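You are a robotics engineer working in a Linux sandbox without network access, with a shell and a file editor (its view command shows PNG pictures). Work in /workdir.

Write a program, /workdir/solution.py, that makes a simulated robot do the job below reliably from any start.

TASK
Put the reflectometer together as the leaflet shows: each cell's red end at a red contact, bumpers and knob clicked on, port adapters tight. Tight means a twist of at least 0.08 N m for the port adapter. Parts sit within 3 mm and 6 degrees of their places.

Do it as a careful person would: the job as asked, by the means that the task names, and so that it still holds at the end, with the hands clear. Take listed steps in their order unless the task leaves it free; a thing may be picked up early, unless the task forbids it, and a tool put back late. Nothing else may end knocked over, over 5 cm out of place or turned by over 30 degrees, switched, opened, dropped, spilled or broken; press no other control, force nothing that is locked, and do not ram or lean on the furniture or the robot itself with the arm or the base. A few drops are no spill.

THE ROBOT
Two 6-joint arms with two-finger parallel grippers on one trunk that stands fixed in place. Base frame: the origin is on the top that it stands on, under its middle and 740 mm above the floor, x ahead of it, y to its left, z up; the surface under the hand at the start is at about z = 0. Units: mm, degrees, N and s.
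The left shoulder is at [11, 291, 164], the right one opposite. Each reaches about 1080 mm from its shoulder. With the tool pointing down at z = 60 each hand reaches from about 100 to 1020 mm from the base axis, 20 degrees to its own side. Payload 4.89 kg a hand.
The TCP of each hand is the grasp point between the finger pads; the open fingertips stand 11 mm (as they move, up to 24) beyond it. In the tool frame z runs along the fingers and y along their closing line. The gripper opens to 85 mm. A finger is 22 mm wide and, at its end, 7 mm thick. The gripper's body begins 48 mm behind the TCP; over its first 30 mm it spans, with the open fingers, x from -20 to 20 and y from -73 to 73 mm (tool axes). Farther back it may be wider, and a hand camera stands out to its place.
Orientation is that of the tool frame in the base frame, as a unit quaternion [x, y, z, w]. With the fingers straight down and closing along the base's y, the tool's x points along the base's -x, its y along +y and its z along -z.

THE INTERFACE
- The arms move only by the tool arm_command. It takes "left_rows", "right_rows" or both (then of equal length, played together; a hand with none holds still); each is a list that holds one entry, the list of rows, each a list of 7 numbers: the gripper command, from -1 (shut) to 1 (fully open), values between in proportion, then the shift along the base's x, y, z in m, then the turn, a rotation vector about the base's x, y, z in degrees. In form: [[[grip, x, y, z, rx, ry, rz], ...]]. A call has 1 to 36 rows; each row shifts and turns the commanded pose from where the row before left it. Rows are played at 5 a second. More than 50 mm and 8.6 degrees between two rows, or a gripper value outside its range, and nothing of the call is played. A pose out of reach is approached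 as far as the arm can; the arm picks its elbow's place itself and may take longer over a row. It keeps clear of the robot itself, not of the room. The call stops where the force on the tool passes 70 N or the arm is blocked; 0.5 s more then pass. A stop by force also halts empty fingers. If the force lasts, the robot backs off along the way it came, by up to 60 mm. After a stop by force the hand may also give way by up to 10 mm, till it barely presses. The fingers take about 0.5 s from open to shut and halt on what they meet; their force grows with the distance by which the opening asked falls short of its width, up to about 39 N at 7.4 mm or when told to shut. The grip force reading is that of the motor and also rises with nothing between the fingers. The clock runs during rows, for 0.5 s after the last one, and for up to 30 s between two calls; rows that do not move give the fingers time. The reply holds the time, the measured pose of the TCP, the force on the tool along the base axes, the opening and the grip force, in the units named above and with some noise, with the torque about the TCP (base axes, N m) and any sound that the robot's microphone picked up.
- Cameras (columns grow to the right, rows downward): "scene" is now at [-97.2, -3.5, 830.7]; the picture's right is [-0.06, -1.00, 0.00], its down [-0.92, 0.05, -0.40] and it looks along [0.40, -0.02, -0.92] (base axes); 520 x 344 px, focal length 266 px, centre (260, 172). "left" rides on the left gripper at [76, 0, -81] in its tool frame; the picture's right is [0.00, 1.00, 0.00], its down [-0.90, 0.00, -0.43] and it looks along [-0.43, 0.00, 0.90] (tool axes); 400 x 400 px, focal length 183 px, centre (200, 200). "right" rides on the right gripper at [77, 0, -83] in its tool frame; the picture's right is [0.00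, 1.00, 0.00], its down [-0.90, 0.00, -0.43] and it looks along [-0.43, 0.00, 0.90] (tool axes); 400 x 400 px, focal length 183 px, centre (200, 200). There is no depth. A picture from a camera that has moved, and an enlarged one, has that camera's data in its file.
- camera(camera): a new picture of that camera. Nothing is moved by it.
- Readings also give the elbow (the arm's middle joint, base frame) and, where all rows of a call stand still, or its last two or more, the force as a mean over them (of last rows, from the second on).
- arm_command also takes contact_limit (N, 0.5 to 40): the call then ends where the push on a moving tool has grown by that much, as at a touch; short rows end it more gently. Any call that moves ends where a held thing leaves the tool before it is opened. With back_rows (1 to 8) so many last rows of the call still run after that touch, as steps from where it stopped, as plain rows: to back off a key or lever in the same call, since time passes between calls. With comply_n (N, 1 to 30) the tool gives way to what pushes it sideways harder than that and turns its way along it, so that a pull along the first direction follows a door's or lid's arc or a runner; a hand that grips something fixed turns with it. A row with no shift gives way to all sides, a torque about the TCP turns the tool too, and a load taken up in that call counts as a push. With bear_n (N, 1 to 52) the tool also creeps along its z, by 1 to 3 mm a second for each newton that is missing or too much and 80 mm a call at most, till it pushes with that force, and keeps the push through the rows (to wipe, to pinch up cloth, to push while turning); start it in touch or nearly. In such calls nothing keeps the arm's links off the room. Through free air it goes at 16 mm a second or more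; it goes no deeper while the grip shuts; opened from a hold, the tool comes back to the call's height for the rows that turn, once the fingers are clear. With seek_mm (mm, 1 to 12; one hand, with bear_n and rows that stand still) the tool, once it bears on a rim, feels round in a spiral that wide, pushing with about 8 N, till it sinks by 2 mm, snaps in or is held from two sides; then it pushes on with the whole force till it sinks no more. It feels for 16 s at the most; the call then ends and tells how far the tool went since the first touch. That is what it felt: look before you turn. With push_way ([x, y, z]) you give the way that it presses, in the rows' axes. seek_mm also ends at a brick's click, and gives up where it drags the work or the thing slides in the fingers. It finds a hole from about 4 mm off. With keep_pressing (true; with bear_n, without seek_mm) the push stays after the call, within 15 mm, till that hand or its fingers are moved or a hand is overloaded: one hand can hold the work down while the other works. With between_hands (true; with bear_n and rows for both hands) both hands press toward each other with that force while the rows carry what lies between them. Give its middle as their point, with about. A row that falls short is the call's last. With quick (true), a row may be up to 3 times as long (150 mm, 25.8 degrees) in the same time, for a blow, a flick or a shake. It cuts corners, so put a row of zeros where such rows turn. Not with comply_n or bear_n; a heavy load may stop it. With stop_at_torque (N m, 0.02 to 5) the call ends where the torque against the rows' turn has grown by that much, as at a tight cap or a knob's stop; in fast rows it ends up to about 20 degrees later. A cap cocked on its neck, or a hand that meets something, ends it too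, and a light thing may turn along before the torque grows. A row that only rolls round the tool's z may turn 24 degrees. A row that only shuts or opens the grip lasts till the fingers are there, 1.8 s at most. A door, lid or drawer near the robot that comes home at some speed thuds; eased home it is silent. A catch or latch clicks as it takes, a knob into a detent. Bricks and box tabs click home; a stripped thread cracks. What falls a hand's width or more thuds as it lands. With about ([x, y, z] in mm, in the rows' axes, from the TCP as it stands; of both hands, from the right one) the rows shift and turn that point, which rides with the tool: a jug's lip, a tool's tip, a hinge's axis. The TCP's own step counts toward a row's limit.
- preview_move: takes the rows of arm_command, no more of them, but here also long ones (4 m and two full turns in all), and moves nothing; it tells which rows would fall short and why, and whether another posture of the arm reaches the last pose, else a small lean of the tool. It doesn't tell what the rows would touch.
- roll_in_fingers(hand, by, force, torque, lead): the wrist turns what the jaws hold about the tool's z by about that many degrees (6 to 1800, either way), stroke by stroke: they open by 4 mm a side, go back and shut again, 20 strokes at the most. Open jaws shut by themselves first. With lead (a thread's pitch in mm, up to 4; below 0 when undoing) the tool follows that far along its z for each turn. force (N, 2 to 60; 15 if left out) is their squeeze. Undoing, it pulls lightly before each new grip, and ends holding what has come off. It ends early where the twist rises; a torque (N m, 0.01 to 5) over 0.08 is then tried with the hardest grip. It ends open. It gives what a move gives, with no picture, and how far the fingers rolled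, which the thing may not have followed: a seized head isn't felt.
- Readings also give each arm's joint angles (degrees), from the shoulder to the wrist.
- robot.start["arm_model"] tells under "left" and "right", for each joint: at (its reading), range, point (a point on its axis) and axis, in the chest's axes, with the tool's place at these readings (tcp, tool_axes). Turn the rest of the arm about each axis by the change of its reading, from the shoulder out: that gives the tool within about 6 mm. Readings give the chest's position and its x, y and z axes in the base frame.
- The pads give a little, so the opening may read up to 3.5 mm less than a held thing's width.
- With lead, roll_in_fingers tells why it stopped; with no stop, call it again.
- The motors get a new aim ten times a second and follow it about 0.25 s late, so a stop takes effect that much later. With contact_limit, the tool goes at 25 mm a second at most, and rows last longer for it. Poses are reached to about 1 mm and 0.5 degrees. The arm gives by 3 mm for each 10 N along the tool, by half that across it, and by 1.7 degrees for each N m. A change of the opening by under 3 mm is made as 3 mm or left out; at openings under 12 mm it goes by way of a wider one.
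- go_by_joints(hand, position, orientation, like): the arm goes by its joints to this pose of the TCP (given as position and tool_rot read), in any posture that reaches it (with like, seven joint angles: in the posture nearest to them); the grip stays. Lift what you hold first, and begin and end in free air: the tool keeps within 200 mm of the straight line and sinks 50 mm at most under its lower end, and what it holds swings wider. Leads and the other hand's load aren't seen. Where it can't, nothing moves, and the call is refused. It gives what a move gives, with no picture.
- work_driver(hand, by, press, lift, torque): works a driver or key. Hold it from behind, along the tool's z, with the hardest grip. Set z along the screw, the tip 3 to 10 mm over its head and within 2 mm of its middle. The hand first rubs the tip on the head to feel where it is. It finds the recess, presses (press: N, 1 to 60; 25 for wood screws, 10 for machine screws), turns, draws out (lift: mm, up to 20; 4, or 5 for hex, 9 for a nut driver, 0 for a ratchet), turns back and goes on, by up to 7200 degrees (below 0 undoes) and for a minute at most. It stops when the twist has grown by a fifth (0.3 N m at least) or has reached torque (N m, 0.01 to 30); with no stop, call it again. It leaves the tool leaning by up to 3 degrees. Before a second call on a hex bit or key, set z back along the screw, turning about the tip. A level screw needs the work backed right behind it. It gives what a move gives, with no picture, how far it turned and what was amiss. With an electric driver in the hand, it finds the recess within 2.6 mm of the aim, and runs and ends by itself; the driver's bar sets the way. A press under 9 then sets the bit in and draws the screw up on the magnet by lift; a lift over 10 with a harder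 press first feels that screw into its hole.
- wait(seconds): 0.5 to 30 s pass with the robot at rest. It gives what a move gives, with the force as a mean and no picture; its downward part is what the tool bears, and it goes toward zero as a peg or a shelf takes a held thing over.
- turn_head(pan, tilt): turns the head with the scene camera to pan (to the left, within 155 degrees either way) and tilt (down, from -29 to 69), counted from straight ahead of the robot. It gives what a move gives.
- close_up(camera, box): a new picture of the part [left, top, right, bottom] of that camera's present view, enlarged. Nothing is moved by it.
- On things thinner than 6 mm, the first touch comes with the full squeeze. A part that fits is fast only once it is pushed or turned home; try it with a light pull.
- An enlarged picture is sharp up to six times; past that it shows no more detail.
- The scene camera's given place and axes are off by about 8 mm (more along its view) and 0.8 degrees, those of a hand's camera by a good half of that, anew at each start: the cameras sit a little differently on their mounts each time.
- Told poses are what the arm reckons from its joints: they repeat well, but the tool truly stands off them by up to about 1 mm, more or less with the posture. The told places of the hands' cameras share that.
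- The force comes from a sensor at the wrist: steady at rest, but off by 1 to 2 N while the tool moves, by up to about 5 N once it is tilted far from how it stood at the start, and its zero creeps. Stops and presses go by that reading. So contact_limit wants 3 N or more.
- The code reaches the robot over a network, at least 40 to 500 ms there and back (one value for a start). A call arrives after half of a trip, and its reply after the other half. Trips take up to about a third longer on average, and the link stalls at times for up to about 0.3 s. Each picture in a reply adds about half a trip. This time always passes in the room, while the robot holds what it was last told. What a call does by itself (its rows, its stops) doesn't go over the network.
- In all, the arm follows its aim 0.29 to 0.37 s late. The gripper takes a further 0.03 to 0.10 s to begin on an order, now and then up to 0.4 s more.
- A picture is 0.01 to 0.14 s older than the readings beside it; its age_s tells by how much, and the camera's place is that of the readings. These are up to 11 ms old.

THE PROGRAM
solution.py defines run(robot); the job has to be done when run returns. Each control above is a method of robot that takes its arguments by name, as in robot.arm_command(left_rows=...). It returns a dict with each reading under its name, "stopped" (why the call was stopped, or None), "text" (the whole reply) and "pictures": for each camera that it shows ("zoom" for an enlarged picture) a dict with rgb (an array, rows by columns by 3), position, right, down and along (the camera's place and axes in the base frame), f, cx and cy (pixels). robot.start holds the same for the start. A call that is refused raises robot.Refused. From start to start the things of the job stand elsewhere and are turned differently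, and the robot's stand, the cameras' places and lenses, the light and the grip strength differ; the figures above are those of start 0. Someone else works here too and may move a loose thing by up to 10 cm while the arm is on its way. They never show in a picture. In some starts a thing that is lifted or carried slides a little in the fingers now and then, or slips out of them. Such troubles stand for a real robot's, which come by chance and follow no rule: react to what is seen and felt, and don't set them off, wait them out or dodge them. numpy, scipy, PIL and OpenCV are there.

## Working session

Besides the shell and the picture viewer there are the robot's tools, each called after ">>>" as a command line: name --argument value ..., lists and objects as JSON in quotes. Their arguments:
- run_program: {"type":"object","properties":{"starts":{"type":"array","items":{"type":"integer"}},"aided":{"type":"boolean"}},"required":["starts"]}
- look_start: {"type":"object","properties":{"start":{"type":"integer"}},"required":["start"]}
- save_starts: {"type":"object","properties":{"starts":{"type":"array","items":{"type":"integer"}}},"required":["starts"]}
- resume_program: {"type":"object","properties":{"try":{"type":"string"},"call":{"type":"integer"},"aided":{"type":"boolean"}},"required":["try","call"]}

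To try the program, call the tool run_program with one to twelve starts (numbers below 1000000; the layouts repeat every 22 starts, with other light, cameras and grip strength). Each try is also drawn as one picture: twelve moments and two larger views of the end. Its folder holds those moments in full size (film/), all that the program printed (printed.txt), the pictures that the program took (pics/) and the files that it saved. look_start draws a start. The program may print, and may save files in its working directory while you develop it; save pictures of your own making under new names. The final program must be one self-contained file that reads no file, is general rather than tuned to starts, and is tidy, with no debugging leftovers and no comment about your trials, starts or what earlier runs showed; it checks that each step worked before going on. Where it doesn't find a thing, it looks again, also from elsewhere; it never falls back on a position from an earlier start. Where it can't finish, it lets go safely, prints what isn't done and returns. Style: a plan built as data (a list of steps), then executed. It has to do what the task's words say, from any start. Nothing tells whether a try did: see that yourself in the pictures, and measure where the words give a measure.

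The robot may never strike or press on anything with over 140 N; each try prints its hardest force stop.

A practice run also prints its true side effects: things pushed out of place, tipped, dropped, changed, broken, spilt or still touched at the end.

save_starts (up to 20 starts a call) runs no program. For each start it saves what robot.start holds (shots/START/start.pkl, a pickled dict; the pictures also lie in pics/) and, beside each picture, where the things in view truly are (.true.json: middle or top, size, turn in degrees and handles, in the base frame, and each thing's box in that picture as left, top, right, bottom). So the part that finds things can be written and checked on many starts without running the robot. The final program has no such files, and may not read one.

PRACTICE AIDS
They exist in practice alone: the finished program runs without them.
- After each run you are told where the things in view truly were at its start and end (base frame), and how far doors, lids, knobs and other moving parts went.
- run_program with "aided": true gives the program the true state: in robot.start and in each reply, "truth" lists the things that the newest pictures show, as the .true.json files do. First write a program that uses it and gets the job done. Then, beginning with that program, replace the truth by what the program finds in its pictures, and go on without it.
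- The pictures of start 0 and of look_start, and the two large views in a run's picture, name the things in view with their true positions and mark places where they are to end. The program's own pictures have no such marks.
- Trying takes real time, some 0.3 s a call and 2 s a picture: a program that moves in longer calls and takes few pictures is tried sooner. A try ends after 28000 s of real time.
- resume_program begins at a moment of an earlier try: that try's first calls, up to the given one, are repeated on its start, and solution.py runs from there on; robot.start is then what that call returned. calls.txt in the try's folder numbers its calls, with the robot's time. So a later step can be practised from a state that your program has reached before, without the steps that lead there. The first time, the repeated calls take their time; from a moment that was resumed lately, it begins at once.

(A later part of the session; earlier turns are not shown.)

View /workdir/tmp/m.png

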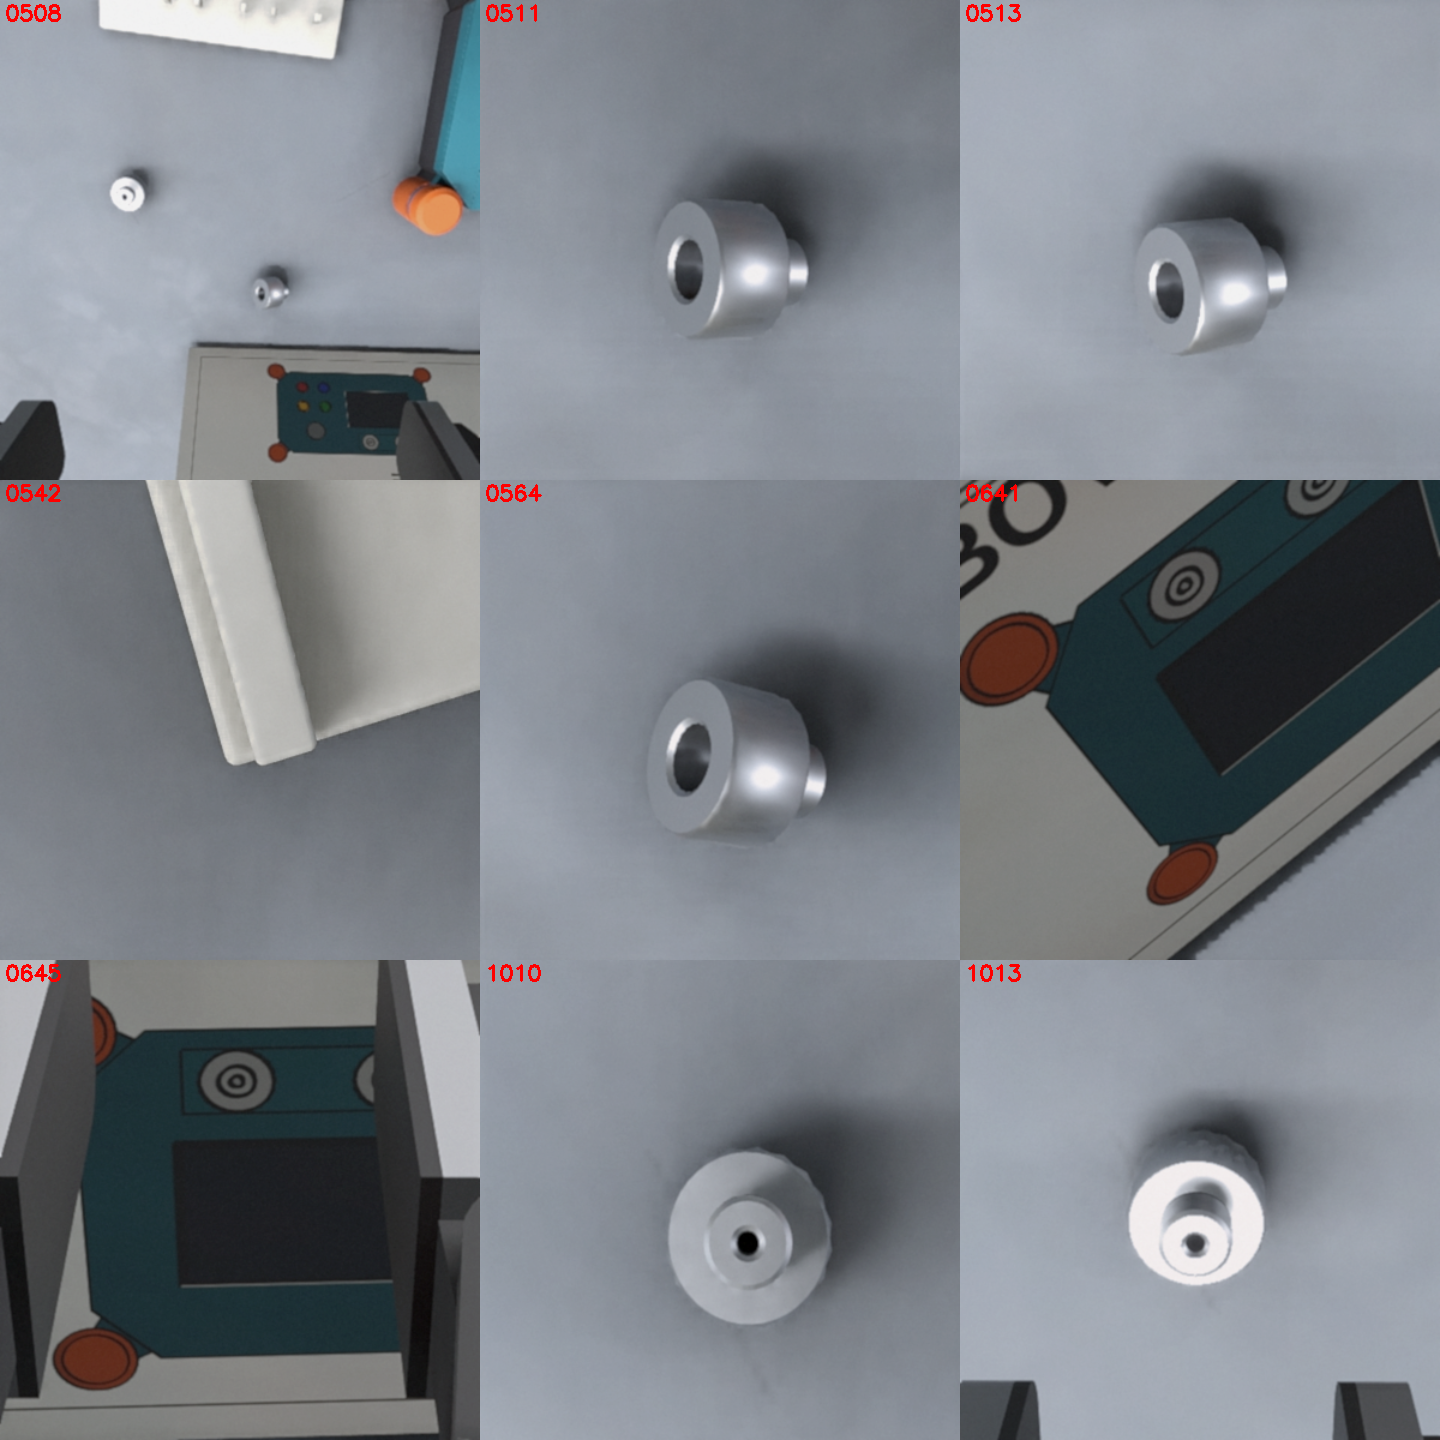

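```bash
cd /workdir && cat src/55_planner.py
```

```text
# --------------------------------------------------------------------------- what is where

class Bench:
    """What is known to lie where: the leaflet, the loose things and the work with the parts fitted to it."""

    def __init__(self, arms):
        self.arms, self.leaflet, self.work, self.loose = arms, None, None, []
        self.fitted = [Thing(BACK, np.eye(4))]

    @property
    def things(self):
        return [thing for thing in (self.leaflet, self.work, *self.loose) if thing]

    @property
    def ceiling(self):
        """A height that clears everything but the leaflet."""
        return max([44] + [thing.cloud[:, 2].max() for thing in self.things if thing is not self.leaflet]) + 14

    def bodies(self, but=None):
        return [thing.body for thing in self.things if thing is not but]

    def obstacles(self, but=None, above=-np.inf):
        points = np.vstack([np.empty((0, 3))] + [thing.cloud for thing in self.things if thing is not but])
        return points[points[:, 2] > above]

    def near(self, pose, kind, but=None):
        """The points of things that a hand working at a part in this pose could meet."""
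        points = self.obstacles(but, pose[2, 3] - 25)
        return points[norm(points[:, :2] - pose[:2, 3], axis=1) < kind.radius + 50 + 2 * points[:, 2]]

    def missing(self, part):
        kinds = [thing.kind for thing in self.fitted + self.loose] + [arm.held for arm in self.arms if arm.held]
        return part.count - sum(kind.part is part for kind in kinds)

    def seat_of(self, step):
        return self.work.pose @ next(part.pose for part in self.fitted if part.kind is step.base) @ step.seat

    def seats_of(self, step):
        """A step's seat in each of the turns that leave its part looking the same."""
        return [self.seat_of(step) @ at(yaw=yaw) for yaw in range(0, 360, step.kind.period or 15)]

    def misfit(self, step, pose):
        """How far a pose is from a step's seat: sideways (mm), upward (mm) and in angle (degrees)."""
        off = inv(self.seat_of(step)) @ pose
        turn = abs(wrap(yaw_of(off), step.kind.period)) if step.kind.period else 0
        return norm(off[:2, 3]), off[2, 3], max(turn, tilt_of(off))

    def is_at_seat(self, step, thing):
        aside, up, angle = self.misfit(step, thing.pose)
        return thing.kind is step.kind and aside < 5 and up < step.rest + 2.5 and angle < 4

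    def fit(self, step, thing):
        """Makes a loose thing that sits in a step's seat a part of the work."""
        seat = self.seat_of(step)
        if thing.kind.large:
            off = inv(seat) @ thing.pose
            seat = seat @ at(*np.clip(off[:2, 3], -1.2, 1.2), 0, np.clip(yaw_of(off), -0.7, 0.7))
        self.loose.remove(thing)
        self.fitted.append(Thing(thing.kind, inv(self.work.pose) @ seat))
        self.work.kind = Kind("work", [solid.moved(part.pose) for part in self.fitted for solid in part.kind.solids],
                              "orange", 360)


# --------------------------------------------------------------------------- planning moves

# A way to take a thing: by which arm and grip, the tool's pose in the thing's frame, the kind that is then
# carried and its pose in the tool, whether it can go straight to its seat, and the cost.
Pick = namedtuple("Pick", "arm grip grasp kind hold direct cost")
FOOT_ROOM = 112


def grasp_pose(kind, grip, turn, lean=0, low=False):
    """The tool's pose in a part's frame. A leaning tool leans away from its camera, the pads upright."""
    sine = math.sin(math.radians(lean))
    offset, floor = min(6.0, 15 * sine), max(1.8, grip.z / 2) if low and not kind.large else grip.z
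    tips = at(grip.x, grip.y, floor + (11 - offset) * sine, grip.yaw + turn)
    return tips @ frame(spin([0, lean, 0])) @ DOWN @ at(offset, 0, -tip_reach(grip.width))


def grasps(thing, grip, lean, direct):
    """The tool's poses in a thing's frame, each with the kind that is then carried and its pose in the tool.

    The direct way with a tipped part is a leaning grasp that can be swung over to right it.
    """
    kind = thing.kind
    if kind.righted and direct:
        (righted, tipping), sine, cosine = kind.righted, math.sin(math.radians(lean)), math.cos(math.radians(lean))
        tips = at(yaw=grip.yaw) @ at(1 + 11 * cosine - righted.size[2] / 2, 0, 1.8 + 11 * sine)
        pose = tips @ frame(spin([0, lean, 0])) @ DOWN @ at(z=-tip_reach(grip.width), yaw=180 * (lean < 45))
        turns = range(0, 360, kind.period or 15) if lean > 30 and grip is kind.grips[0] else ()
        return [(at(yaw=turn) @ pose, righted, inv(pose) @ tipping) for turn in turns]
    if direct and lean > 35 * bool(kind.period):
        return []
    poses = [grasp_pose(kind, grip, turn, lean, not direct and tilt_of(thing.pose) < 4)
             for turn in range(0, 360, 180 if kind.period else 15)]
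    return [(pose, kind, inv(pose)) for pose in poses]


def cheapest(options):
    """Of (cost, ...) options those that are possible, the cheapest first."""
    return sorted((option for option in options if option[0] < np.inf), key=lambda option: option[0])


class Planner:
    """Chooses poses and ways that keep a hand clear of things and of the robot, and travels those ways."""

    def __init__(self, rig, bench):
        self.rig, self.bench, self.failures = rig, bench, []

    # ---- keeping clear

    def room(self, arm, tool):
        """How far the hand and its load are from the robot itself; far below 0 if the pose is out of reach."""
        limbs, other = arm.limbs(tool), self.rig.other(arm)
        if limbs is None:
            return -1000.0
        balls, leaflet = np.vstack([HEAD_POST, other.resting_limbs]), self.bench.leaflet
        apart = (norm(limbs[:, None, :3] - balls[:, :3], axis=2) - limbs[:, 3:] - balls[:, 3]).min()
        if leaflet:
            apart = min(apart, gap(LEAFLET_FACE, leaflet.pose @ LEAFLET_SLOPE, limbs[:, :3], limbs[:, 3]) - 15)
        balls = np.vstack([balls, limbs[:-4]])
        load = gap(arm.held.bounds, tool @ arm.hold, balls[:, :3], balls[:, 3]) + 15 if arm.held else np.inf
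        return min(apart, load, gap(hand_boxes(60), tool, balls[:, :3], balls[:, 3]))

    def strain(self, arm, tool, opening, points, slack=2.0):
        """The cost of working at a pose: 0 with room all round, infinite where the hand surely does not fit."""
        boxes = hand_boxes(opening)
        room = self.room(arm, tool) if (boxes * tool[2, :3]).min(1).sum(1).min() + tool[2, 3] > 0 else 0
        clear = gap(boxes, tool, points) if room > 5 else -np.inf
        if clear < -slack:
            return np.inf
        failed = sum(arm is by and norm((tool - tried)[:3, 3]) < 25
                     and norm(spin_of(tool @ inv(tried)) * [3, 3, 1]) < 28 for by, tried in self.failures)
        stretch = max(0, norm(tool[:2, 3] - arm.shoulder[:2]) - 600)
        return max(0, 32 - room) / 2 + max(0, 10 - clear) ** 2 / 8 + 20 * (clear < 0) + 25 * failed + stretch / 20

    def effort(self, arm, tool):
        return abs(arm.posture(tool) - arm.posture(arm.aim)) @ [0.02, 0, 0, 0.006, 0, 0]

    def backed_off(self, tool):
        """The tool drawn back along its fingers until they are above everything."""
        return tool @ at(z=min(0, (self.bench.ceiling + 26 - tool[2, 3]) / tool[2, 2]))

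    def hover(self, tool, kind, hold):
        """The tool raised until the part in it is above everything else."""
        return shifted(tool, UP * max(0, self.bench.ceiling - carry(tool @ hold, kind.cloud)[:, 2].min()))

    def way_out(self, arm):
        """The poses that take a hand up from among things, its load first drawn away from the arms' feet."""
        if not arm.held:
            poses = [self.backed_off(arm.aim)]
            return poses if poses[0][2, 3] > arm.aim[2, 3] + 3 else []
        if self.hover(arm.aim, arm.held, arm.hold)[2, 3] < arm.aim[2, 3] + 5:
            return []
        poses = []
        for foot in (each.shoulder for each in self.rig.arms):
            spokes = (carry(arm.aim @ arm.hold, arm.held.cloud) - foot) * [1, 1, 0]
            spoke = spokes[norm(spokes, axis=1).argmin()]
            if norm(spoke) < FOOT_ROOM:
                poses = [shifted(arm.aim, UP * 10), shifted(arm.aim, UP * 12 + FOOT_ROOM * unit(spoke) - spoke)]
        last = [arm.aim, *poses][-1]
        straight = self.hover(last, arm.held, arm.hold)
        slanted = self.hover(self.backed_off(shifted(last, UP * 18)), arm.held, arm.hold)
        if min(self.clearance(arm, slanted), 10) > self.clearance(arm, straight) + 2:
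            return [*poses, shifted(last, UP * 18), slanted]
        return [*poses, straight]

    def clearance(self, arm, tool, points=None):
        """How far, up to 20 mm, the hand and its load are from everything high enough to be met on the way."""
        points = self.bench.obstacles(above=30) if points is None else points
        points = points[norm(points[:, :2] - tool[:2, 3], axis=1) < 240]
        load = gap(arm.held.bounds, tool @ arm.hold, points) + 6 if arm.held else np.inf
        short_of_easel = (self.bench.leaflet.pose - tool)[0, 3] + 140 if self.bench.leaflet else np.inf
        return min(self.room(arm, tool) - 5, load, gap(hand_boxes(60), tool, points), short_of_easel, 20)

    def is_free(self, arm, poses):
        """Whether a way through poses keeps its distance, or at least gains it from either end."""
        points, tools = self.bench.obstacles(above=30), poses[:1]
        for ends in zip(poses, poses[1:]):
            tools += arm.path(*ends, 40, 40)
        first, last = (self.clearance(arm, tool, points) for tool in (tools[0], tools[-1]))
        return all(self.clearance(arm, tools[i], points) >= min(first + i - 4, last + len(tools) - i - 5, 14)
                   for i in sorted(range(len(tools)), key=lambda index: index % 5))

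    def route(self, arm, start, goal):
        """The poses to pass on a short way between two poses that keeps clear of everything."""
        ends, options = np.array([arm.posture(start), arm.posture(goal)]), [(0, [])]
        for lift, reach, roll in itertools.product((0, 50, 120, 260), (None, 520, 440, 380, 320), ((0, 1), (0, 0), (1, 1))):
            vias = ends + [0, 0, lift, 0, 0, 0]
            vias[:, 1], vias[:, 2], vias[:, 3] = reach or vias[:, 1], np.minimum(vias[:, 2], 340), ends[roll, 3]
            legs = np.diff([ends[0], *vias, ends[1]], axis=0) * [8, 1, 1, 4, 0, 0]
            options.append((norm(legs, axis=1).sum(), [arm.pose_at(posture) for posture in vias]))
        for _, vias in cheapest(options):
            if self.is_free(arm, [start, *vias, goal]):
                return [*vias, goal]
        raise Setback(f"the {arm.name} arm has no free way")

    def way(self, arm, goal):
        first = self.way_out(arm)
        return [*first, *self.route(arm, [arm.aim, *first][-1], goal)]

    def travel(self, arm, goal):
        """Takes a hand from wherever it is to a pose in free air, the other arm out of its way."""
        self.park(self.rig.other(arm))
        if norm((arm.aim - goal)[:3, 3]) > 2 or norm(spin_of(goal @ inv(arm.aim))) > 1:
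            arm.go(*self.way(arm, goal))

    def park(self, arm):
        if norm((arm.aim - arm.rest)[:3, 3]) > 20:
            high = shifted(arm.aim, UP * max(0, 330 - arm.aim[2, 3]))
            arm.go(*(self.way(arm, arm.rest) if self.bench.leaflet else [high, *self.route(arm, high, arm.rest)]))

    def allows(self, arm, *poses):
        """Whether the robot agrees that an arm can go through poses; if not, the last is shunned from now on."""
        self.park(self.rig.other(arm))
        with contextlib.suppress(Setback):
            if arm.can_go(*self.way(arm, poses[0]), *poses[1:]):
                return True
        note("not allowed", arm.name, poses[-1])  #DEV
        self.failures.append((arm, poses[-1]))
        return False

    # ---- choosing poses

    def easiest(self, tools, opening, points):
        """The arm and the one of these tool poses with which work is easiest."""
        options = [(self.strain(arm, tool, opening, points) + self.strain(arm, self.backed_off(tool), opening, ())
                    + self.effort(arm, tool), arm, tool) for arm in self.rig.arms if not arm.held for tool in tools]
        for _, arm, tool in cheapest(options)[:12]:
            if self.allows(arm, self.backed_off(tool), tool):
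                return arm, tool
        raise Setback("neither hand can get there")

    def deliveries(self, arm, thing, hold, width, places):
        """The costs and poses of those places that an arm can bring a thing to, the best first."""
        kind, points, options = thing.kind, self.bench.near(places[0], thing.kind, thing), []
        for place in places:
            tool = place @ inv(hold)
            cost = self.strain(arm, tool, width + 4, points)
            if cost < np.inf:
                cost += self.strain(arm, self.hover(tool, kind, hold), width, ())
            options.append((cost + (self.effort(arm, tool) if arm.held else abs(arm.posture(tool)[3]) / 150), place))
        return cheapest(options)

    def picks(self, thing, step, detour, leans=(0, 15, 25, 35, 45, 55)):
        """The ways to take a thing, the best first. The detour is the cost of setting it down on the way."""
        kind, points, picks = thing.kind, self.bench.near(thing.pose, thing.kind, thing), []
        seats, slack = self.bench.seats_of(step), 2 if thing.seen_close else 8
        for lean, direct in itertools.product(leans, (True, False)):
            toll = 0 if direct and kind.righted else lean / 3 + 10 * bool(lean) + (0 if direct else detour)
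            if min([999, *(pick.cost for pick in picks)]) < toll:
                continue
            for arm, grip in itertools.product(self.rig.arms, kind.grips):
                onward, to_seat = None, direct and not kind.righted
                for grasp, carried, hold in grasps(thing, grip, lean, direct):
                    tool = thing.pose @ grasp
                    cost = self.strain(arm, tool, grip.width + 8, points, slack)
                    if cost == np.inf:
                        continue
                    if onward is None or kind.period:
                        onward = self.deliveries(arm, thing, hold, grip.width, seats) if to_seat else [(0,)]
                    cost += self.strain(arm, self.backed_off(tool), grip.width + 8, points[points[:, 2] > 40], slack)
                    if onward and cost < np.inf:
                        cost += max(0, onward[0][0] - 12) + onward[0][0] / 4 + toll + grip.cost + self.effort(arm, tool)
                        picks.append(Pick(arm, grip, grasp, carried, hold, to_seat, cost))
        return sorted(picks, key=lambda pick: pick.cost)

    def lookout(self, arm, tool, thing):
        """A pose near a tool pose at a thing from which the camera sees that as nearly from above as it can."""
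        above, points = self.backed_off(tool), self.bench.obstacles(above=40)
        lifted = shifted(above, UP * max(0, thing.kind.radius - 60))
        across = (thing.pose - lifted @ arm.camera)[:3, 3] * [1, 1, 0]
        across += lifted[:3, 0] * [1, 1, 0] * max(0, thing.kind.radius - 40) * 0.8
        for share in (0.9, 0.6, 0.3):
            tool = shifted(lifted, share * across)
            if self.room(arm, tool) > 32 and gap(hand_boxes(70), tool, points) > 10:
                return tool
        return above

    def beside(self, arm, seat):
        """A place next to a seat over which a large part can be held without hiding the work from the camera."""
        options = [(1000, seat)]
        for place in (seat @ at(x, y) for x, y in ((0, -130), (0, 130), (-150, 0), (150, 0))):
            tool = self.hover(place @ inv(arm.hold), arm.held, arm.hold)
            cost = tool[:3, 0] @ place[:3, 3] / 20 + self.strain(arm, tool, 30, ())
            options.append((cost - 10 * self.clearance(arm, tool), place))
        return cheapest(options)[0][1]

    def clearing(self, arm, step):
        """The costs and poses of free places where an arm can set its load down to be taken again."""
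        kind, held, points = arm.held, arm.load.pose, self.bench.obstacles()[::3]
        low, spots, options = points[points[:, 2] < 150, :2], [], []
        for spot in itertools.product(range(130, 470, 20), range(-400, 401, 20)):
            feet = min(norm(spot - each.shoulder[:2]) for each in self.rig.arms)
            if feet > 280 and norm(spot) > 190 and norm(spot - arm.shoulder[:2]) < 680:
                free = norm(low - spot, axis=1).min() - kind.size[1] / 2
                spots.append((max(0, 60 - free) + norm(held[:2, 3] - spot) / 40 + abs(spot[1]) / 60, spot))
        chosen = []
        for cost, spot in sorted(spots):
            if len(chosen) < 16 and all(norm(np.subtract(spot, other)) > 30 for other in chosen):
                chosen.append(spot)
                close, turns = points[norm(points[:, :2] - spot, axis=1) < 260], []
                for turn in range(-180, 180, 20):
                    place = at(*spot, 0, turn)
                    free = min(gap(kind.bounds, place, close), 35)
                    strain = self.strain(arm, place @ inv(arm.hold), arm.width + 10, close) if free > 6 else np.inf
                    turns.append((cost / 2 + strain + norm(spin_of(place @ inv(held))) / 60 + (35 - free) / 2, place))
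                options += cheapest(turns)[:13 if kind.righted else 4:3]
        weighed = []
        for cost, place in cheapest(options):
            if all(cost < best for best, _ in weighed):
                onward = self.picks(Thing(kind, place, True), step, np.inf, (35, 55) if kind.righted else (0,))
                weighed.append((cost + (max(0, onward[0].cost - 8) if onward else 60), place))
        return cheapest(weighed)
```

```bash
cd /workdir && cat src/10_geometry.py
```

```text
# --------------------------------------------------------------------------- poses

UP = np.array([0.0, 0.0, 1.0])


def spin(vector):
    return Rotation.from_rotvec(vector, degrees=True).as_matrix()


def spin_of(matrix):
    return Rotation.from_matrix(matrix[:3, :3]).as_rotvec(degrees=True)


def frame(rotation=None, position=(0, 0, 0)):
    pose = np.eye(4)
    pose[:3, 3] = position
    if rotation is not None:
        pose[:3, :3] = rotation[:3, :3]
    return pose


def at(x=0.0, y=0.0, z=0.0, yaw=0.0):
    c, s = math.cos(math.radians(yaw)), math.sin(math.radians(yaw))
    return np.array([[c, -s, 0, x], [s, c, 0, y], [0, 0, 1, z], [0, 0, 0, 1.0]])


def inv(pose):
    return frame(pose[:3, :3].T, -pose[:3, :3].T @ pose[:3, 3])


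def carry(pose, points):
    return np.asarray(points, float) @ pose[:3, :3].T + pose[:3, 3]


def unit(vectors):
    return vectors / (norm(vectors, axis=-1, keepdims=True) + 1e-12)


def wrap(angle, period=360.0):
    return (angle + period / 2) % period - period / 2


def yaw_of(pose):
    return math.degrees(math.atan2(-pose[0, 1], pose[1, 1]))


def tilt_of(pose):
    return math.degrees(math.acos(np.clip(pose[2, 2], -1, 1)))


def shifted(pose, shift):
    return frame(pose, pose[:3, 3] + shift)


def nudged(pose, step):
    """The pose shifted by step[:3] and turned by step[3:], both in its own axes."""
    return pose @ frame(spin(step[3:]), step[:3])


# --------------------------------------------------------------------------- solids

PAINT = {
    "table": (122, 127, 136), "hole": (55, 57, 62), "black": (58, 58, 62), "finger": (25, 25, 25),
    "white": (232, 230, 230), "grey": (155, 158, 164), "knob": (200, 203, 212), "glass": (160, 163, 172),
    "tray": (220, 214, 202), "steel": (212, 212, 218), "chrome": (212, 212, 218), "brass": (242, 212, 120),
    "gilt": (235, 195, 90), "orange": (240, 112, 45), "red": (205, 48, 52), "yellow": (250, 205, 60),
    "green": (50, 160, 72), "blue": (45, 75, 200), "teal": (50, 122, 146), "board": (42, 118, 66),
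}
OTHER_LIGHT = {**PAINT, "steel": (118, 119, 124), "glass": (42, 52, 68), "brass": PAINT["white"]}
SIDE_PAINT = {"steel": (77, 77, 81), "brass": (85, 62, 20), "knob": (135, 138, 146), "tray": (140, 136, 128)}
MIRRORS = ("chrome", "gilt")


class Solid:
    """A convex piece of a part: its bounding planes, and points and tangents along its edges."""

    def __init__(self, planes, points, tangents, paint, drum=None):
        self.planes, self.points, self.tangents = np.array(planes, float), points, tangents
        self.paint, self.drum = paint, drum
        self.middle = (points.max(0) + points.min(0)) / 2
        self.radius = norm(points - self.middle, axis=1).max() * 1.1 + 0.5

    def moved(self, pose):
        normals = self.planes[:, :3] @ pose[:3, :3].T
        return Solid(np.c_[normals, self.planes[:, 3] + normals @ pose[:3, 3]], carry(pose, self.points),
                     self.tangents @ pose[:3, :3].T, self.paint, self.drum and (pose @ self.drum[0], *self.drum[1:]))

    def edges(self, eye):
        """Edge points and tangents, with the outline that a drum's side has from the eye."""
        if self.drum is None or self.drum[1] < 2.5:
            return self.points, self.tangents
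        foot, height, r0, r1 = self.drum
        x, y, z = carry(inv(foot), eye)
        count = int(min(height / 2.1 + 1, 14))
        share = np.tile((np.arange(count) + 0.5) / count, 2)
        graze = math.acos(np.clip((r0 + (r1 - r0) * z / height) / (math.hypot(x, y) + 1e-6), -1, 1))
        angle = math.atan2(y, x) + np.repeat([graze, -graze], count)
        out = np.c_[np.cos(angle), np.sin(angle), 0 * angle]
        side = out * (r1 - r0) + UP * height
        return (np.vstack([self.points, carry(foot, out * r0 + side * share[:, None])]),
                np.vstack([self.tangents, unit(side) @ foot[:3, :3].T]))

    def cloud(self):
        """Points on the edges, round a drum's side and all over the first face, which is the top."""
        normal, across = self.planes[0, :3], unit(np.cross(self.planes[0, :3], self.planes[2, :3]))
        axes = np.array([across, np.cross(normal, across)])
        spans = [np.linspace(a.min() + 0.01, a.max() - 0.01, int(min(np.ptp(a) / 3.5, 50)) + 2)
                 for a in axes @ self.points.T]
        grid = np.stack(np.meshgrid(*spans), -1).reshape(-1, 2) @ axes + normal * self.planes[0, 3]
        rings = int(self.drum[1] / 5) if self.drum else 0
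        edges = np.linspace(*np.split(self.points, 2), rings + 2) if rings else [self.points]
        return np.vstack([*edges, grid[np.all(grid @ self.planes[:, :3].T < self.planes[:, 3] + 0.01, 1)]])


def prism(corners, z0, z1, paint):
    """An upright prism over a convex, anticlockwise polygon."""
    planes, points, tangents = [[0, 0, 1, z1], [0, 0, -1, -z0]], [], []
    for a, b in zip(corners, corners[1:] + corners[:1]):
        out = unit(np.array([b[1] - a[1], a[0] - b[0]], float))
        planes.append([*out, 0, out @ a])
        lines = [((*a, z1), (*b, z1)), ((*a, z0), (*b, z0)), ((*a, z0), (*a, z1))]
        for start, end in np.array(lines[:3 if z1 - z0 > 0.5 else 1], float):
            count = int(min(norm(end - start) / 2.9 + 1, 14))
            points.append(start + np.outer((np.arange(count) + 0.7) / (count + 0.4), end - start))
            tangents.append(np.tile(unit(end - start), (count, 1)))
    return Solid(planes, np.vstack(points), np.vstack(tangents), paint)


def box(x, y, long, wide, z0, z1, paint):
    corners = [(x + i * long / 2, y + j * wide / 2) for i, j in ((1, 1), (-1, 1), (-1, -1), (1, -1))]
    return prism(corners, z0, z1, paint)


def drum(x, y, radius, z0, z1, paint, top=None):
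    """An upright cylinder, or a cone's stump where the top has a radius of its own."""
    top = radius if top is None else top
    slope = (radius - top) / (z1 - z0)
    planes = [[0, 0, 1, z1], [0, 0, -1, -z0]]
    for angle in np.linspace(0, 2 * np.pi, 24, endpoint=False):
        c, s = math.cos(angle), math.sin(angle)
        planes.append(np.array([c, s, slope, c * x + s * y + radius + slope * z0]) / math.hypot(1, slope))
    angle = np.linspace(0, 2 * np.pi, int(8.1 + 2.3 * radius), endpoint=False)
    out = np.c_[np.cos(angle), np.sin(angle), 0 * angle]
    rims = [[x, y, z1] + out * top, [x, y, z0] + out * radius][:2 if z1 - z0 > 0.5 else 1]
    tangents = np.tile(np.cross(UP, out), (len(rims), 1))
    return Solid(planes, np.vstack(rims), tangents, paint, (at(x, y, z0), z1 - z0, radius, top))


def blunt(radius, z0, shoulder, z1, top, paint, x=0, y=0):
    """An upright cylinder with a chamfer from its shoulder to its top."""
    return [drum(x, y, radius, z0, shoulder, paint), drum(x, y, radius, shoulder, z1, paint, top)]


def patch(x, y, long, wide, z, paint):
    return box(x, y, long, wide, z, z + 0.05, paint)


def disc(x, y, radius, z, paint):
    return drum(x, y, radius, z, z + 0.05, paint)


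def fence(x, y, long, wide, thick, z0, z1, paint):
    """Four walls round a rectangle of the given inner size."""
    return ([box(x + s * (long + thick) / 2, y, thick, wide + 2 * thick, z0, z1, paint) for s in (1, -1)]
            + [box(x, y + s * (wide + thick) / 2, long, thick, z0, z1, paint) for s in (1, -1)])


def octagon(x, y, cut):
    half = [(x, y - cut), (x - cut, y), (cut - x, y), (-x, y - cut)]
    return half + [(-a, -b) for a, b in half]


def corners_of(x, y):
    return [(x, y), (-x, -y), (-x, y), (x, -y)]


def palettes(solids):
    """The colours that a thing may show: bare metal and glass may glare or not."""
    return (PAINT, OTHER_LIGHT) if solids[0].paint in ("steel", "brass") else (PAINT,)


def cast(bodies, eye, rays, palette=PAINT):
    """For unit rays from the eye into (solids, pose) bodies: the depth, shaded colour
    and body of what they meet, and whether it is a metal side that mirrors its surroundings."""
    depth, owner, mirror = np.full(len(rays), 1e6), np.full(len(rays), -1), np.zeros(len(rays), bool)
    colour = np.tile(np.array(PAINT["table"], float), (len(rays), 1))
    for index, (solids, pose) in enumerate(bodies):
        origin, ways = carry(inv(pose), eye), rays @ pose[:3, :3]
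        to = np.array([solid.middle for solid in solids]) - origin
        passing = (to ** 2).sum(1) - (ways @ to.T) ** 2 < np.array([solid.radius for solid in solids]) ** 2
        for which in np.flatnonzero(passing.any(0)):
            solid, near = solids[which], np.flatnonzero(passing[:, which])
            rate = ways[near] @ solid.planes[:, :3].T + 1e-12
            reach = (solid.planes[:, 3] - solid.planes[:, :3] @ origin) / rate
            entering = np.where(rate < 0, reach, -np.inf)
            face, enter = entering.argmax(1), entering.max(1)
            hit = (enter < np.where(rate > 0, reach, np.inf).min(1)) & (enter > 0) & (enter < depth[near])
            upward = np.clip(solid.planes[face[hit], :3] @ pose[2, :3], 0, 1)
            near = near[hit]
            depth[near], owner[near] = enter[hit], index
            mirror[near] = (upward < 0.9) & (solid.paint in MIRRORS)
            top = np.array((PAINT if index else palette)[solid.paint])
            side = np.array(SIDE_PAINT.get(solid.paint, 0.36 * top))
            colour[near] = side + np.outer(upward ** 2, top - side)
    return depth, colour, owner, mirror


def gap(boxes, pose, points, radii=0.0):
    """The least distance from posed boxes (low and high corners) to points or balls."""
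    if not len(points):
        return np.inf
    local = carry(inv(pose), points)[:, None]
    outside = np.maximum(boxes[:, 0] - local, local - boxes[:, 1])
    distance = norm(np.maximum(outside, 0), axis=2) + np.minimum(outside.max(2), 0)
    return float((distance.min(1) - radii).min())
```

```bash
cd /workdir && cat src/50_arm.py; cat dev/harness.py | head -120; cat build.py
```

```text
# --------------------------------------------------------------------------- the arms

UPPER_ARM, FOREARM, SIDESTEP, WRIST_LINK, TOOL_LENGTH = 425, 392, 134, 100, 242
DOWN = frame(np.diag([-1.0, 1.0, -1.0]))
HEAD_POST = np.array([[0, 0, 0, 55], *([5 - z / 9, 0, z, 27] for z in range(40, 600, 25))], float)


class Setback(Exception):
    """Something did not go as planned, and the step has to be taken up again."""


class Lost(Setback):
    """A part has left the fingers or the place where it lay; it was last known to be near a point."""

    def __init__(self, message, point):
        super().__init__(message)
        self.point = point


def tip_reach(opening):
    """How far the fingertips stand beyond the TCP."""
    return math.sqrt(57 ** 2 - (opening / 2 - 6) ** 2) - 33


def hand_boxes(opening):
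    """The hand in its tool frame: pads, fingers, knuckles and links on both sides, then body, camera and wrist."""
    half, tip = opening / 2, tip_reach(opening)
    side = np.array([[(-11, half, tip - 37), (11, half + 7.3, tip)],
                     [(-8, half + 7, tip - 12), (8, half + 10.3, tip - 4)],
                     [(-8, half + 7, tip - 37), (8, half + 13.3, tip - 12)],
                     [(-19, half + 1, tip - 62), (19, half + 28, tip - 36)],
                     [(-19, 0, -90), (19, max(61, half + 31), -48)]])
    middle = [[(-38, -43, -142), (38, 43, -70)], [(38, -24, -125), (98, 24, -84)], [(-45, -45, -300), (45, 45, -140)]]
    return np.concatenate([side, np.sort(side * [1, -1, 1], axis=1), middle])


def hand_solids(opening):
    return [box(*(low + high)[:2] / 2, *(high - low)[:2] + 1, low[2], high[2] + 0.8, "finger")
            for low, high in hand_boxes(opening + 1)[:-3]]


def between(start, end, share):
    return frame(spin(share * spin_of(end @ inv(start))) @ start[:3, :3], start[:3, 3] + share * (end - start)[:3, 3])


class Arm:
    """One arm with its gripper and camera, what it was last told and what it holds."""

    def __init__(self, rig, name):
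        self.rig, self.name, self.side = rig, name, 1 if name == "right" else -1
        self.shoulder = np.add(rig.state["arm_model"][name]["point"][0], rig.state["chest position"])
        self.aim, self.grip = self.pose, 1.0
        self.mount, self.gain, self.calibrated = np.eye(4), None, False
        self.held, self.hold, self.width = None, None, 0.0
        picture = rig.state["pictures"].get(name) or rig.call("camera", camera=name)["pictures"][name]
        self.lens = View(picture, self.mount)
        self.camera = inv(self.pose) @ self.lens.told
        self.rest = self.pose_at([-160 * self.side, 430, 300, 0, 0, 0])
        self.resting_limbs = self.limbs(self.rest)

    @property
    def pose(self):
        return frame(Rotation.from_quat(self.reading("tool_rot")).as_matrix(), self.reading("position"))

    @property
    def load(self):
        return Thing(self.held, self.pose @ self.hold, True)

    def reading(self, what):
        return self.rig.state[f"{self.name}_{what}"]

    def posture(self, tool):
        """A tool pose as the arm's heading, its reach, the height, the wrist's roll and the tool's slant."""
        x, y, _ = tool[:3, 3] - TOOL_LENGTH * tool[:3, 2] - self.shoulder
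        reach = math.sqrt(max(x * x + y * y - SIDESTEP ** 2, 0))
        heading = wrap(math.degrees(math.atan2(y, x) - self.side * math.atan2(SIDESTEP, reach)))
        axes = at(yaw=-heading)[:3, :3] @ tool[:3, :3]
        link = unit(np.array([-axes[2, 2], 0, axes[0, 2]]))
        roll = math.degrees(math.atan2(-link @ axes[:, 1], -link @ axes[:, 0]))
        return np.array([heading, reach, tool[2, 3], roll, *axes[:2, 2]])

    def pose_at(self, posture):
        heading, reach, height, roll, x, y = posture
        along = np.array([x, y, -math.sqrt(1 - x * x - y * y)])
        back = unit(np.array([along[2], 0, -along[0]]))
        tool = frame(np.column_stack([back, np.cross(along, back), along]),
                     (reach + TOOL_LENGTH * x, self.side * SIDESTEP + TOOL_LENGTH * y, height))
        return at(*self.shoulder[:2], 0, heading) @ tool @ at(yaw=-roll)

    def limbs(self, tool):
        """Balls (x, y, z, radius) that fill the arm from its foot to its wrist, or None if out of reach."""
        heading, reach, _, roll, x, _ = self.posture(tool)
        link, level = unit(np.array([-tool[2, 2], x])), self.shoulder[2]
        out, up = np.array([reach, tool[2, 3] - TOOL_LENGTH * tool[2, 2] - level]) - WRIST_LINK * link
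        span = math.hypot(out, up)
        if not 157 < span < 805 or reach < 60 or abs(roll) > 171 or tool[2, 2] > -0.45:
            return None
        angle = math.atan2(up, out) + math.acos((span ** 2 + UPPER_ARM ** 2 - FOREARM ** 2) / (2 * span * UPPER_ARM))
        ahead, above = UPPER_ARM * math.cos(angle), level + UPPER_ARM * math.sin(angle)
        joints = np.array([[0, 0, 0, 76], [0, 0, 70, 60], [0, 0, level, 60], [0, 138, level, 62],
                           [ahead, 138, above, 58], [ahead, 7, above, 55], [out, 7, level + up, 42]], float)
        balls = np.vstack([np.linspace(a, b, int(norm(b - a) / 35) + 2) for a, b in zip(joints, joints[1:])])
        return np.c_[carry(at(*self.shoulder[:2], 0, heading), balls[:, :3] * [1, self.side, 1]), balls[:, 3]]

    def swing(self, start, end):
        """The way between two poses that turns the arm about its foot, as a function of the share gone."""
        a, b = self.posture(start), self.posture(end)
        return lambda share: self.pose_at(a + share * (b - a))

    def rows(self, poses, start):
        return [[self.grip, *((b - a)[:3, 3] / 1000).tolist(), *spin_of(b @ inv(a)).tolist()]
                for a, b in zip([start, *poses], poses)]

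    def play(self, poses, **options):
        """Leads the tool through poses, one to a row; tells whether it got to the last."""
        for first in range(0, len(poses), 36):
            rows = self.rows(poses[first:first + 36], self.aim)
            stopped = self.rig.call("arm_command", **{self.name + "_rows": [rows]}, **options)["stopped"]
            self.aim = poses[first + len(rows) - 1]
            if stopped or norm((self.aim - self.pose)[:3, 3]) > 25:
                self.aim, stopped = self.pose, stopped or "it fell behind"
            if self.held and ("left the tool" in (stopped or "") or self.reading("opening") < 0.4 * self.width):
                kind, self.held = self.held, None
                raise Lost(f"the {kind.name} slipped out of the fingers", self.pose[:3, 3])
            if stopped:
                return False
        return True

    def path(self, start, end, pace, first=5):
        """Poses, one to a row, that gather speed and slow down again between two poses."""
        near = norm((end - start)[:3, 3]) < 100 and norm(spin_of(end @ inv(start))) < 10
        way = functools.partial(between, start, end) if near else self.swing(start, end)
        rows = np.array(self.rows([way(i / 12) for i in range(1, 13)], start))
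        length = 12.6 * max(1000 * norm(rows[:, 1:4], axis=1).max(), 5.5 * norm(rows[:, 4:], axis=1).max())
        for count in itertools.count(1):
            speed = np.minimum(12 * np.minimum(np.arange(count), np.arange(count)[::-1]) + first, pace)
            if speed.sum() >= length:
                return [way(share) for share in np.cumsum(speed) / speed.sum()]

    def go(self, *goals, pace=45.0):
        """Moves through free air by way of the goals."""
        for _ in range(3):
            poses = [pose for ends in zip([self.aim, *goals], goals) for pose in self.path(*ends, pace)]
            if not self.play(poses + poses[-1:]):
                break
            miss = inv(self.aim) @ self.pose
            if norm(miss[:3, 3]) < 2.5 and norm(spin_of(miss)) < 1.5:
                self.aim = between(self.aim, self.pose, 0.2)
                return
            self.aim, goals = self.pose, goals[-1:]
        raise Setback(f"the {self.name} arm did not get where it was sent")

    def creep(self, goal, pace, limit):
        """Moves straight toward a pose until the push on the tool grows by limit; tells whether it got there."""
        count = max(1, math.ceil(norm((goal - self.aim)[:3, 3]) / pace))
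        poses = [between(self.aim, goal, (i + 1) / count) for i in range(count)]
        if self.play(poses, contact_limit=limit) and norm((goal - self.pose)[:3, 3]) < 4:
            return True
        self.aim = self.pose
        return False

    def yielding(self, tool, **arguments):
        """Makes a call in which the arm goes its own way, and reckons where that has left its aim."""
        reply = self.rig.call(tool, **arguments)
        self.aim = shifted(self.pose, -0.35 * UP * max(0, self.reading("wrist_force")[2]))
        return reply

    def bear(self, force, rows=3, **options):
        """Presses straight down."""
        return self.yielding("arm_command", **{self.name + "_rows": [self.rows([self.aim] * rows, self.aim)]},
                             bear_n=force, push_way=[0, 0, -1], **options)

    def can_go(self, *goals):
        """Asks the robot whether it could pass through the goals without meeting itself."""
        poses = []
        for start, end in zip([self.aim, *goals], goals):
            change = abs(self.posture(end) - self.posture(start))
            count = 1 + int(max(change[0] / 22, change[3] / 70))
            poses += [self.swing(start, end)((i + 1) / count) for i in range(count)]
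        try:
            return "fall short" not in self.rig.robot.preview_move(
                **{self.name + "_rows": [self.rows(poses[:36], self.aim)]})["text"]
        except self.rig.robot.Refused:
            return True

    def set_opening(self, opening):
        """Sets the opening that the fingers take during the next move."""
        self.grip = float(np.clip(opening / 42.5 - 1, -1, 1))

    def jaws(self, opening):
        self.set_opening(opening)
        self.play([self.aim])
        return self.reading("opening")

    def look(self, points=None, margin=0.0):
        """A picture from the hand's camera, enlarged to the points and a margin (mm) round them."""
        if points is None:
            picture = self.rig.call("camera", camera=self.name)["pictures"][self.name]
        else:
            lens = self.lens
            lens.told = self.pose @ self.camera
            lens.set_mount(self.mount)
            pixels, spare = lens.project(points), margin * lens.scale(points)[:, None]
            low, high = np.maximum((pixels - spare).min(0), 0), np.minimum((pixels + spare).max(0), lens.size)
            side = int(np.clip(max(high - low), lens.size[0] / 6 + 1, lens.size[0] * 0.8))
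            left, top = (int(v) for v in np.clip((low + high - side) / 2, 0, lens.size - side))
            picture = self.rig.call("close_up", camera=self.name,
                                    box=[left, top, left + side, top + side])["pictures"]["zoom"]
        if self.gain is None:
            self.gain = white_balance(View(picture, self.mount))
        view = View(picture, self.mount, self.gain)
        view.robot = [(hand_solids(self.reading("opening")), self.pose)]
        record(self, picture, view)  #DEV
        return view


class Rig:
    """The robot with its latest readings, its two arms and the camera on its head."""

    def __init__(self, robot):
        self.robot, self.state = robot, dict(robot.start)
        self.arms = [Arm(self, "right"), Arm(self, "left")]
        self.mount = np.eye(4)

    def call(self, tool, **arguments):
        try:
            reply = getattr(self.robot, tool)(**arguments)
        except self.robot.Refused as refusal:
            raise Setback(f"{tool} was refused: {refusal}") from refusal
        self.state.update(reply)
        return reply

    def other(self, arm):
        return self.arms[arm is self.arms[0]]

    def overview(self, zoom=4):
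        """The bench as the head sees it, pieced together from enlarged pictures."""
        whole = self.call("camera", camera="scene")["pictures"]["scene"]
        plain, rgb = View(whole, self.mount), cv2.resize(np.float32(whole["rgb"]), None, fx=zoom, fy=zoom)
        tile = plain.size // zoom
        far, near = plain.project([[640, 0, 0], [-40, 0, 0]])[:, 1]
        for top in np.linspace(far, near - tile[1], math.ceil((near - far) / tile[1] - 0.15)):
            middle = plain.on_plane([plain.centre[0], top + tile[1] / 2], 0)[0]
            first, last = plain.project([[middle, 620, 0], [middle, -620, 0]])[:, 0]
            count = math.ceil((last - first) / tile[0])
            for left in np.linspace(first, last - tile[0], count):
                x, y = (int(v) for v in np.clip([left, top], 0, plain.size - tile))
                part = self.call("close_up", camera="scene",
                                 box=[x, y, x + int(tile[0]), y + int(tile[1])])["pictures"]["zoom"]
                exposure = plain.rgb[y:y + tile[1], x:x + tile[0]].mean() / np.mean(part["rgb"])
                k = zoom * whole["f"] / part["f"]
                warp = [[k, 0, zoom * whole["cx"] - 0.5 - k * (part["cx"] - 0.5)],
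                        [0, k, zoom * whole["cy"] - 0.5 - k * (part["cy"] - 0.5)]]
                cv2.warpAffine(np.float32(part["rgb"] * exposure), np.array(warp), rgb.shape[1::-1], rgb,
                               borderMode=cv2.BORDER_TRANSPARENT)
        picture = dict(whole, rgb=rgb, **{key: zoom * whole[key] for key in ("f", "cx", "cy")})
        record(None, picture, None)  #DEV
        return View(picture, self.mount, white_balance(plain))

import pickle, time, os
_T0 = time.time()
_N = [0]
_PICS = [0]
def _fmt(a):
    if isinstance(a, np.ndarray) and a.shape == (4, 4):
        return "<%.2f %.2f %.2f y%.2f t%.2f>" % (*a[:3, 3], yaw_of(a), tilt_of(a))
    if isinstance(a, np.ndarray):
        return "[" + " ".join("%.2f" % v for v in a.ravel()) + "]"
    if isinstance(a, (float, np.floating)):
        return "%.2f" % a
    if isinstance(a, Grip):
        return "grip(%g,%g,y%g,w%g)" % (a.x, a.y, a.yaw, a.width)
    return str(a)
def note(*a):
    with open("log.txt", "a") as f:
        print(*[_fmt(x) for x in a], file=f)
class Spy:
    def __init__(s, r):
        s.r, s.start, s.Refused = r, r.start, r.Refused
    def __getattr__(s, name):
        def call(**k):
            _N[0] += 1
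            try:
                r = getattr(s.r, name)(**k)
            except s.Refused as e:
                note("    #%d" % _N[0], name, "REFUSED", e)
                raise
            h = k.get("hand") or ("left" if "left_rows" in k else "right" if "right_rows" in k else None)
            o = {a: b for a, b in k.items() if not a.endswith("_rows") and a not in ("hand", "push_way")}
            if name == "preview_move":
                note("    #%d" % _N[0], "preview", r["text"][:200])
            elif h:
                known = ("left", "right", "time", "chest", "head", "text", "pictures", "stopped", "truth")
                extra = {a: b for a, b in r.items() if not a.startswith(known)}
                note("    #%d" % _N[0], "t%.0f/%.0f" % (r["time"], time.time() - _T0), h[0], len(k.get(h + "_rows", [[]])[0]), o or "", r[h + "_position"], "F", r[h + "_wrist_force"], "Tz", r[h + "_wrist_torque"][2],
                     "o", r[h + "_opening"], r[h + "_finger_force"], r["stopped"] or "", extra or "")
            if "truth" in r and r.get("pictures"):
                s.truth = r["truth"]
            return r
        return call
def record(arm, picture, view):
    _PICS[0] += 1
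    if view is not None:
        view.number = _N[0]
    os.makedirs("rec", exist_ok=True)
    d = dict(picture, rgb=cv2.imencode(".png", np.clip(picture["rgb"], 0, 255).astype(np.uint8))[1])
    if arm:
        d.update(mount=arm.mount, gain=arm.gain, tool=arm.pose, opening=arm.reading("opening"), held=arm.held and arm.held.name, hold=arm.hold, hand=arm.name)
    if _JOB:
        d["state"] = _state(_JOB[0])
    pickle.dump(d, open("rec/%04d.pkl" % _N[0], "wb"))
def show(view, solids, pose, others=()):
    im = (255 * (np.clip(view.rgb, 0, 255) / 255) ** .8).astype(np.uint8)
    o = likeliest_outline(view, solids, pose, others, 0.8)
    if len(o.points):
        px = view.project(carry(pose, o.points)); t, f = o.match(pose, .6)
        ok = f & (norm(t - px, axis=1) < 1.6 * np.maximum(.7, .25 * o.scale))
        for p, a in zip(px, ok):
            cv2.circle(im, tuple(np.round(p * 8).astype(int)), 6, (0, 255, 0) if a else (255, 0, 255), -1, cv2.LINE_AA, 3)
    os.makedirs("fit", exist_ok=True)
    name = "fit/%04d" % getattr(view, "number", _N[0])
    while os.path.exists(name + ".jpg"):
        name += "b"
    cv2.imwrite(name + ".jpg", im[..., ::-1])
    note("      shown", name)
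_JOB = []
def _state(job):
    b = job.bench
    return dict(leaflet=b.leaflet and b.leaflet.pose, work=b.work and b.work.pose, loose=[(t.kind.name, t.pose, t.seen_close) for t in b.loose],
                fitted=[(t.kind.name, t.pose) for t in b.fitted], mount=job.rig.mount,
                arms=[(a.mount, a.gain, a.calibrated, a.aim, a.grip, a.held and a.held.name, a.hold) for a in job.rig.arms])
def checkpoint(job, steps):
    n = len(job.bench.fitted)
    note("=== step", n, steps and steps[0].kind.name, "call", _N[0], "cpu", time.process_time())
    pickle.dump(_state(job), open("state_%02d.pkl" % n, "wb"))
    if STOP and n > STOP:
        steps.clear()
def load_state(job, s):
    kinds, b = {k.name: k for k in LOOSE + [BACK]}, job.bench
    kinds["board stand"] = STAND
    b.leaflet = Thing(LEAFLET, s["leaflet"])
    b.fitted = [Thing(kinds[n], p) for n, p in s["fitted"]]
    b.work = Thing(Kind("work", [so.moved(p.pose) for p in b.fitted for so in p.kind.solids], "orange", 360), s["work"], True)
    b.loose = [Thing(kinds[n], p, c) for n, p, c in s["loose"]]
    job.rig.mount = s["mount"]
    for a, v in zip(job.rig.arms, s["arms"]):
        a.mount, a.gain, a.calibrated, a.aim, a.grip = v[:5]
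        a.held, a.hold = v[5] and kinds[v[5]], v[6]
def restore(job):
    _JOB.append(job)
    if not RESUME or job.rig.state["time"] < 5:
        return 0
    s = pickle.load(open(RESUME, "rb"))
    load_state(job, s.get("state", s))
    if "state" in s:
        for a in job.rig.arms:
            a.aim = a.pose
            if a.held: a.width = min((g.width for g in a.held.grips), key=lambda w: abs(w - a.reading("opening")))
    return len(job.bench.fitted) - 1
def snap(arm, name, box=None):
    if box: p = arm.rig.call("close_up", camera=arm.name, box=box)["pictures"]["zoom"]
    else: p = arm.rig.call("camera", camera=arm.name)["pictures"][arm.name]
    cv2.imwrite(name + ".png", np.asarray(p["rgb"])[..., ::-1])
    pickle.dump(dict(p, mount=arm.mount, gain=arm.gain, tool=arm.pose, opening=arm.reading("opening")), open(name + ".pkl", "wb"))
def measure(arm, tag):
    v = arm.look(carry(arm.pose @ arm.hold, arm.held.cloud), 6)
    res = []
    for b in (-12, -8, -4, 0, 4, 8, 12):
        p = arm.pose @ at(z=20) @ frame(spin([0, b, 0])) @ at(z=-20) @ arm.hold
        r = fit([v.shrunk(2)], arm.held.solids, p, (), (3, 3, 3, 5, 5, 5), 5)
        res.append(fit([v], arm.held.solids, r.pose, (), (3, 3, 3, 5, 5, 5), 2))
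    r = max(res, key=lambda r: r.support)
    note(tag, r.support, inv(arm.pose @ arm.hold) @ r.pose, spin_of(inv(arm.pose @ arm.hold) @ r.pose), arm.reading("wrist_torque"))
    show(v, arm.held.solids, r.pose)
def last_look(job):
    if job.bench.leaflet and not STOP:
        v = job.rig.overview()
        p = find_leaflet(v)
        note("END leaflet", "GONE" if p is None else "%.0f %.0f" % (p[0, 3], yaw_of(p)))
"""build.py final | dev [resume_state.pkl] [stop] [patchfile]"""
import sys,glob,re
mode=sys.argv[1]
parts=[open(f).read().rstrip('\n')+'\n' for f in sorted(glob.glob('src/*.py'))]
s=parts[0]+'\n'+'\n\n'.join(parts[1:])
if mode=='final':
    s=''.join(l for l in s.splitlines(True) if '#DEV' not in l)
else:
    a=dict(x.split('=') for x in sys.argv[2:])
    s+='\nRESUME=%r\nSTOP=%r\n'%(a.get('resume') and '/workdir/'+a['resume'],int(a.get('stop',0)))+open('dev/harness.py').read()
    if 'patch' in a: s+=open(a['patch']).read()
open('solution.py','w').write(s)
compile(s,'solution.py','exec')
```

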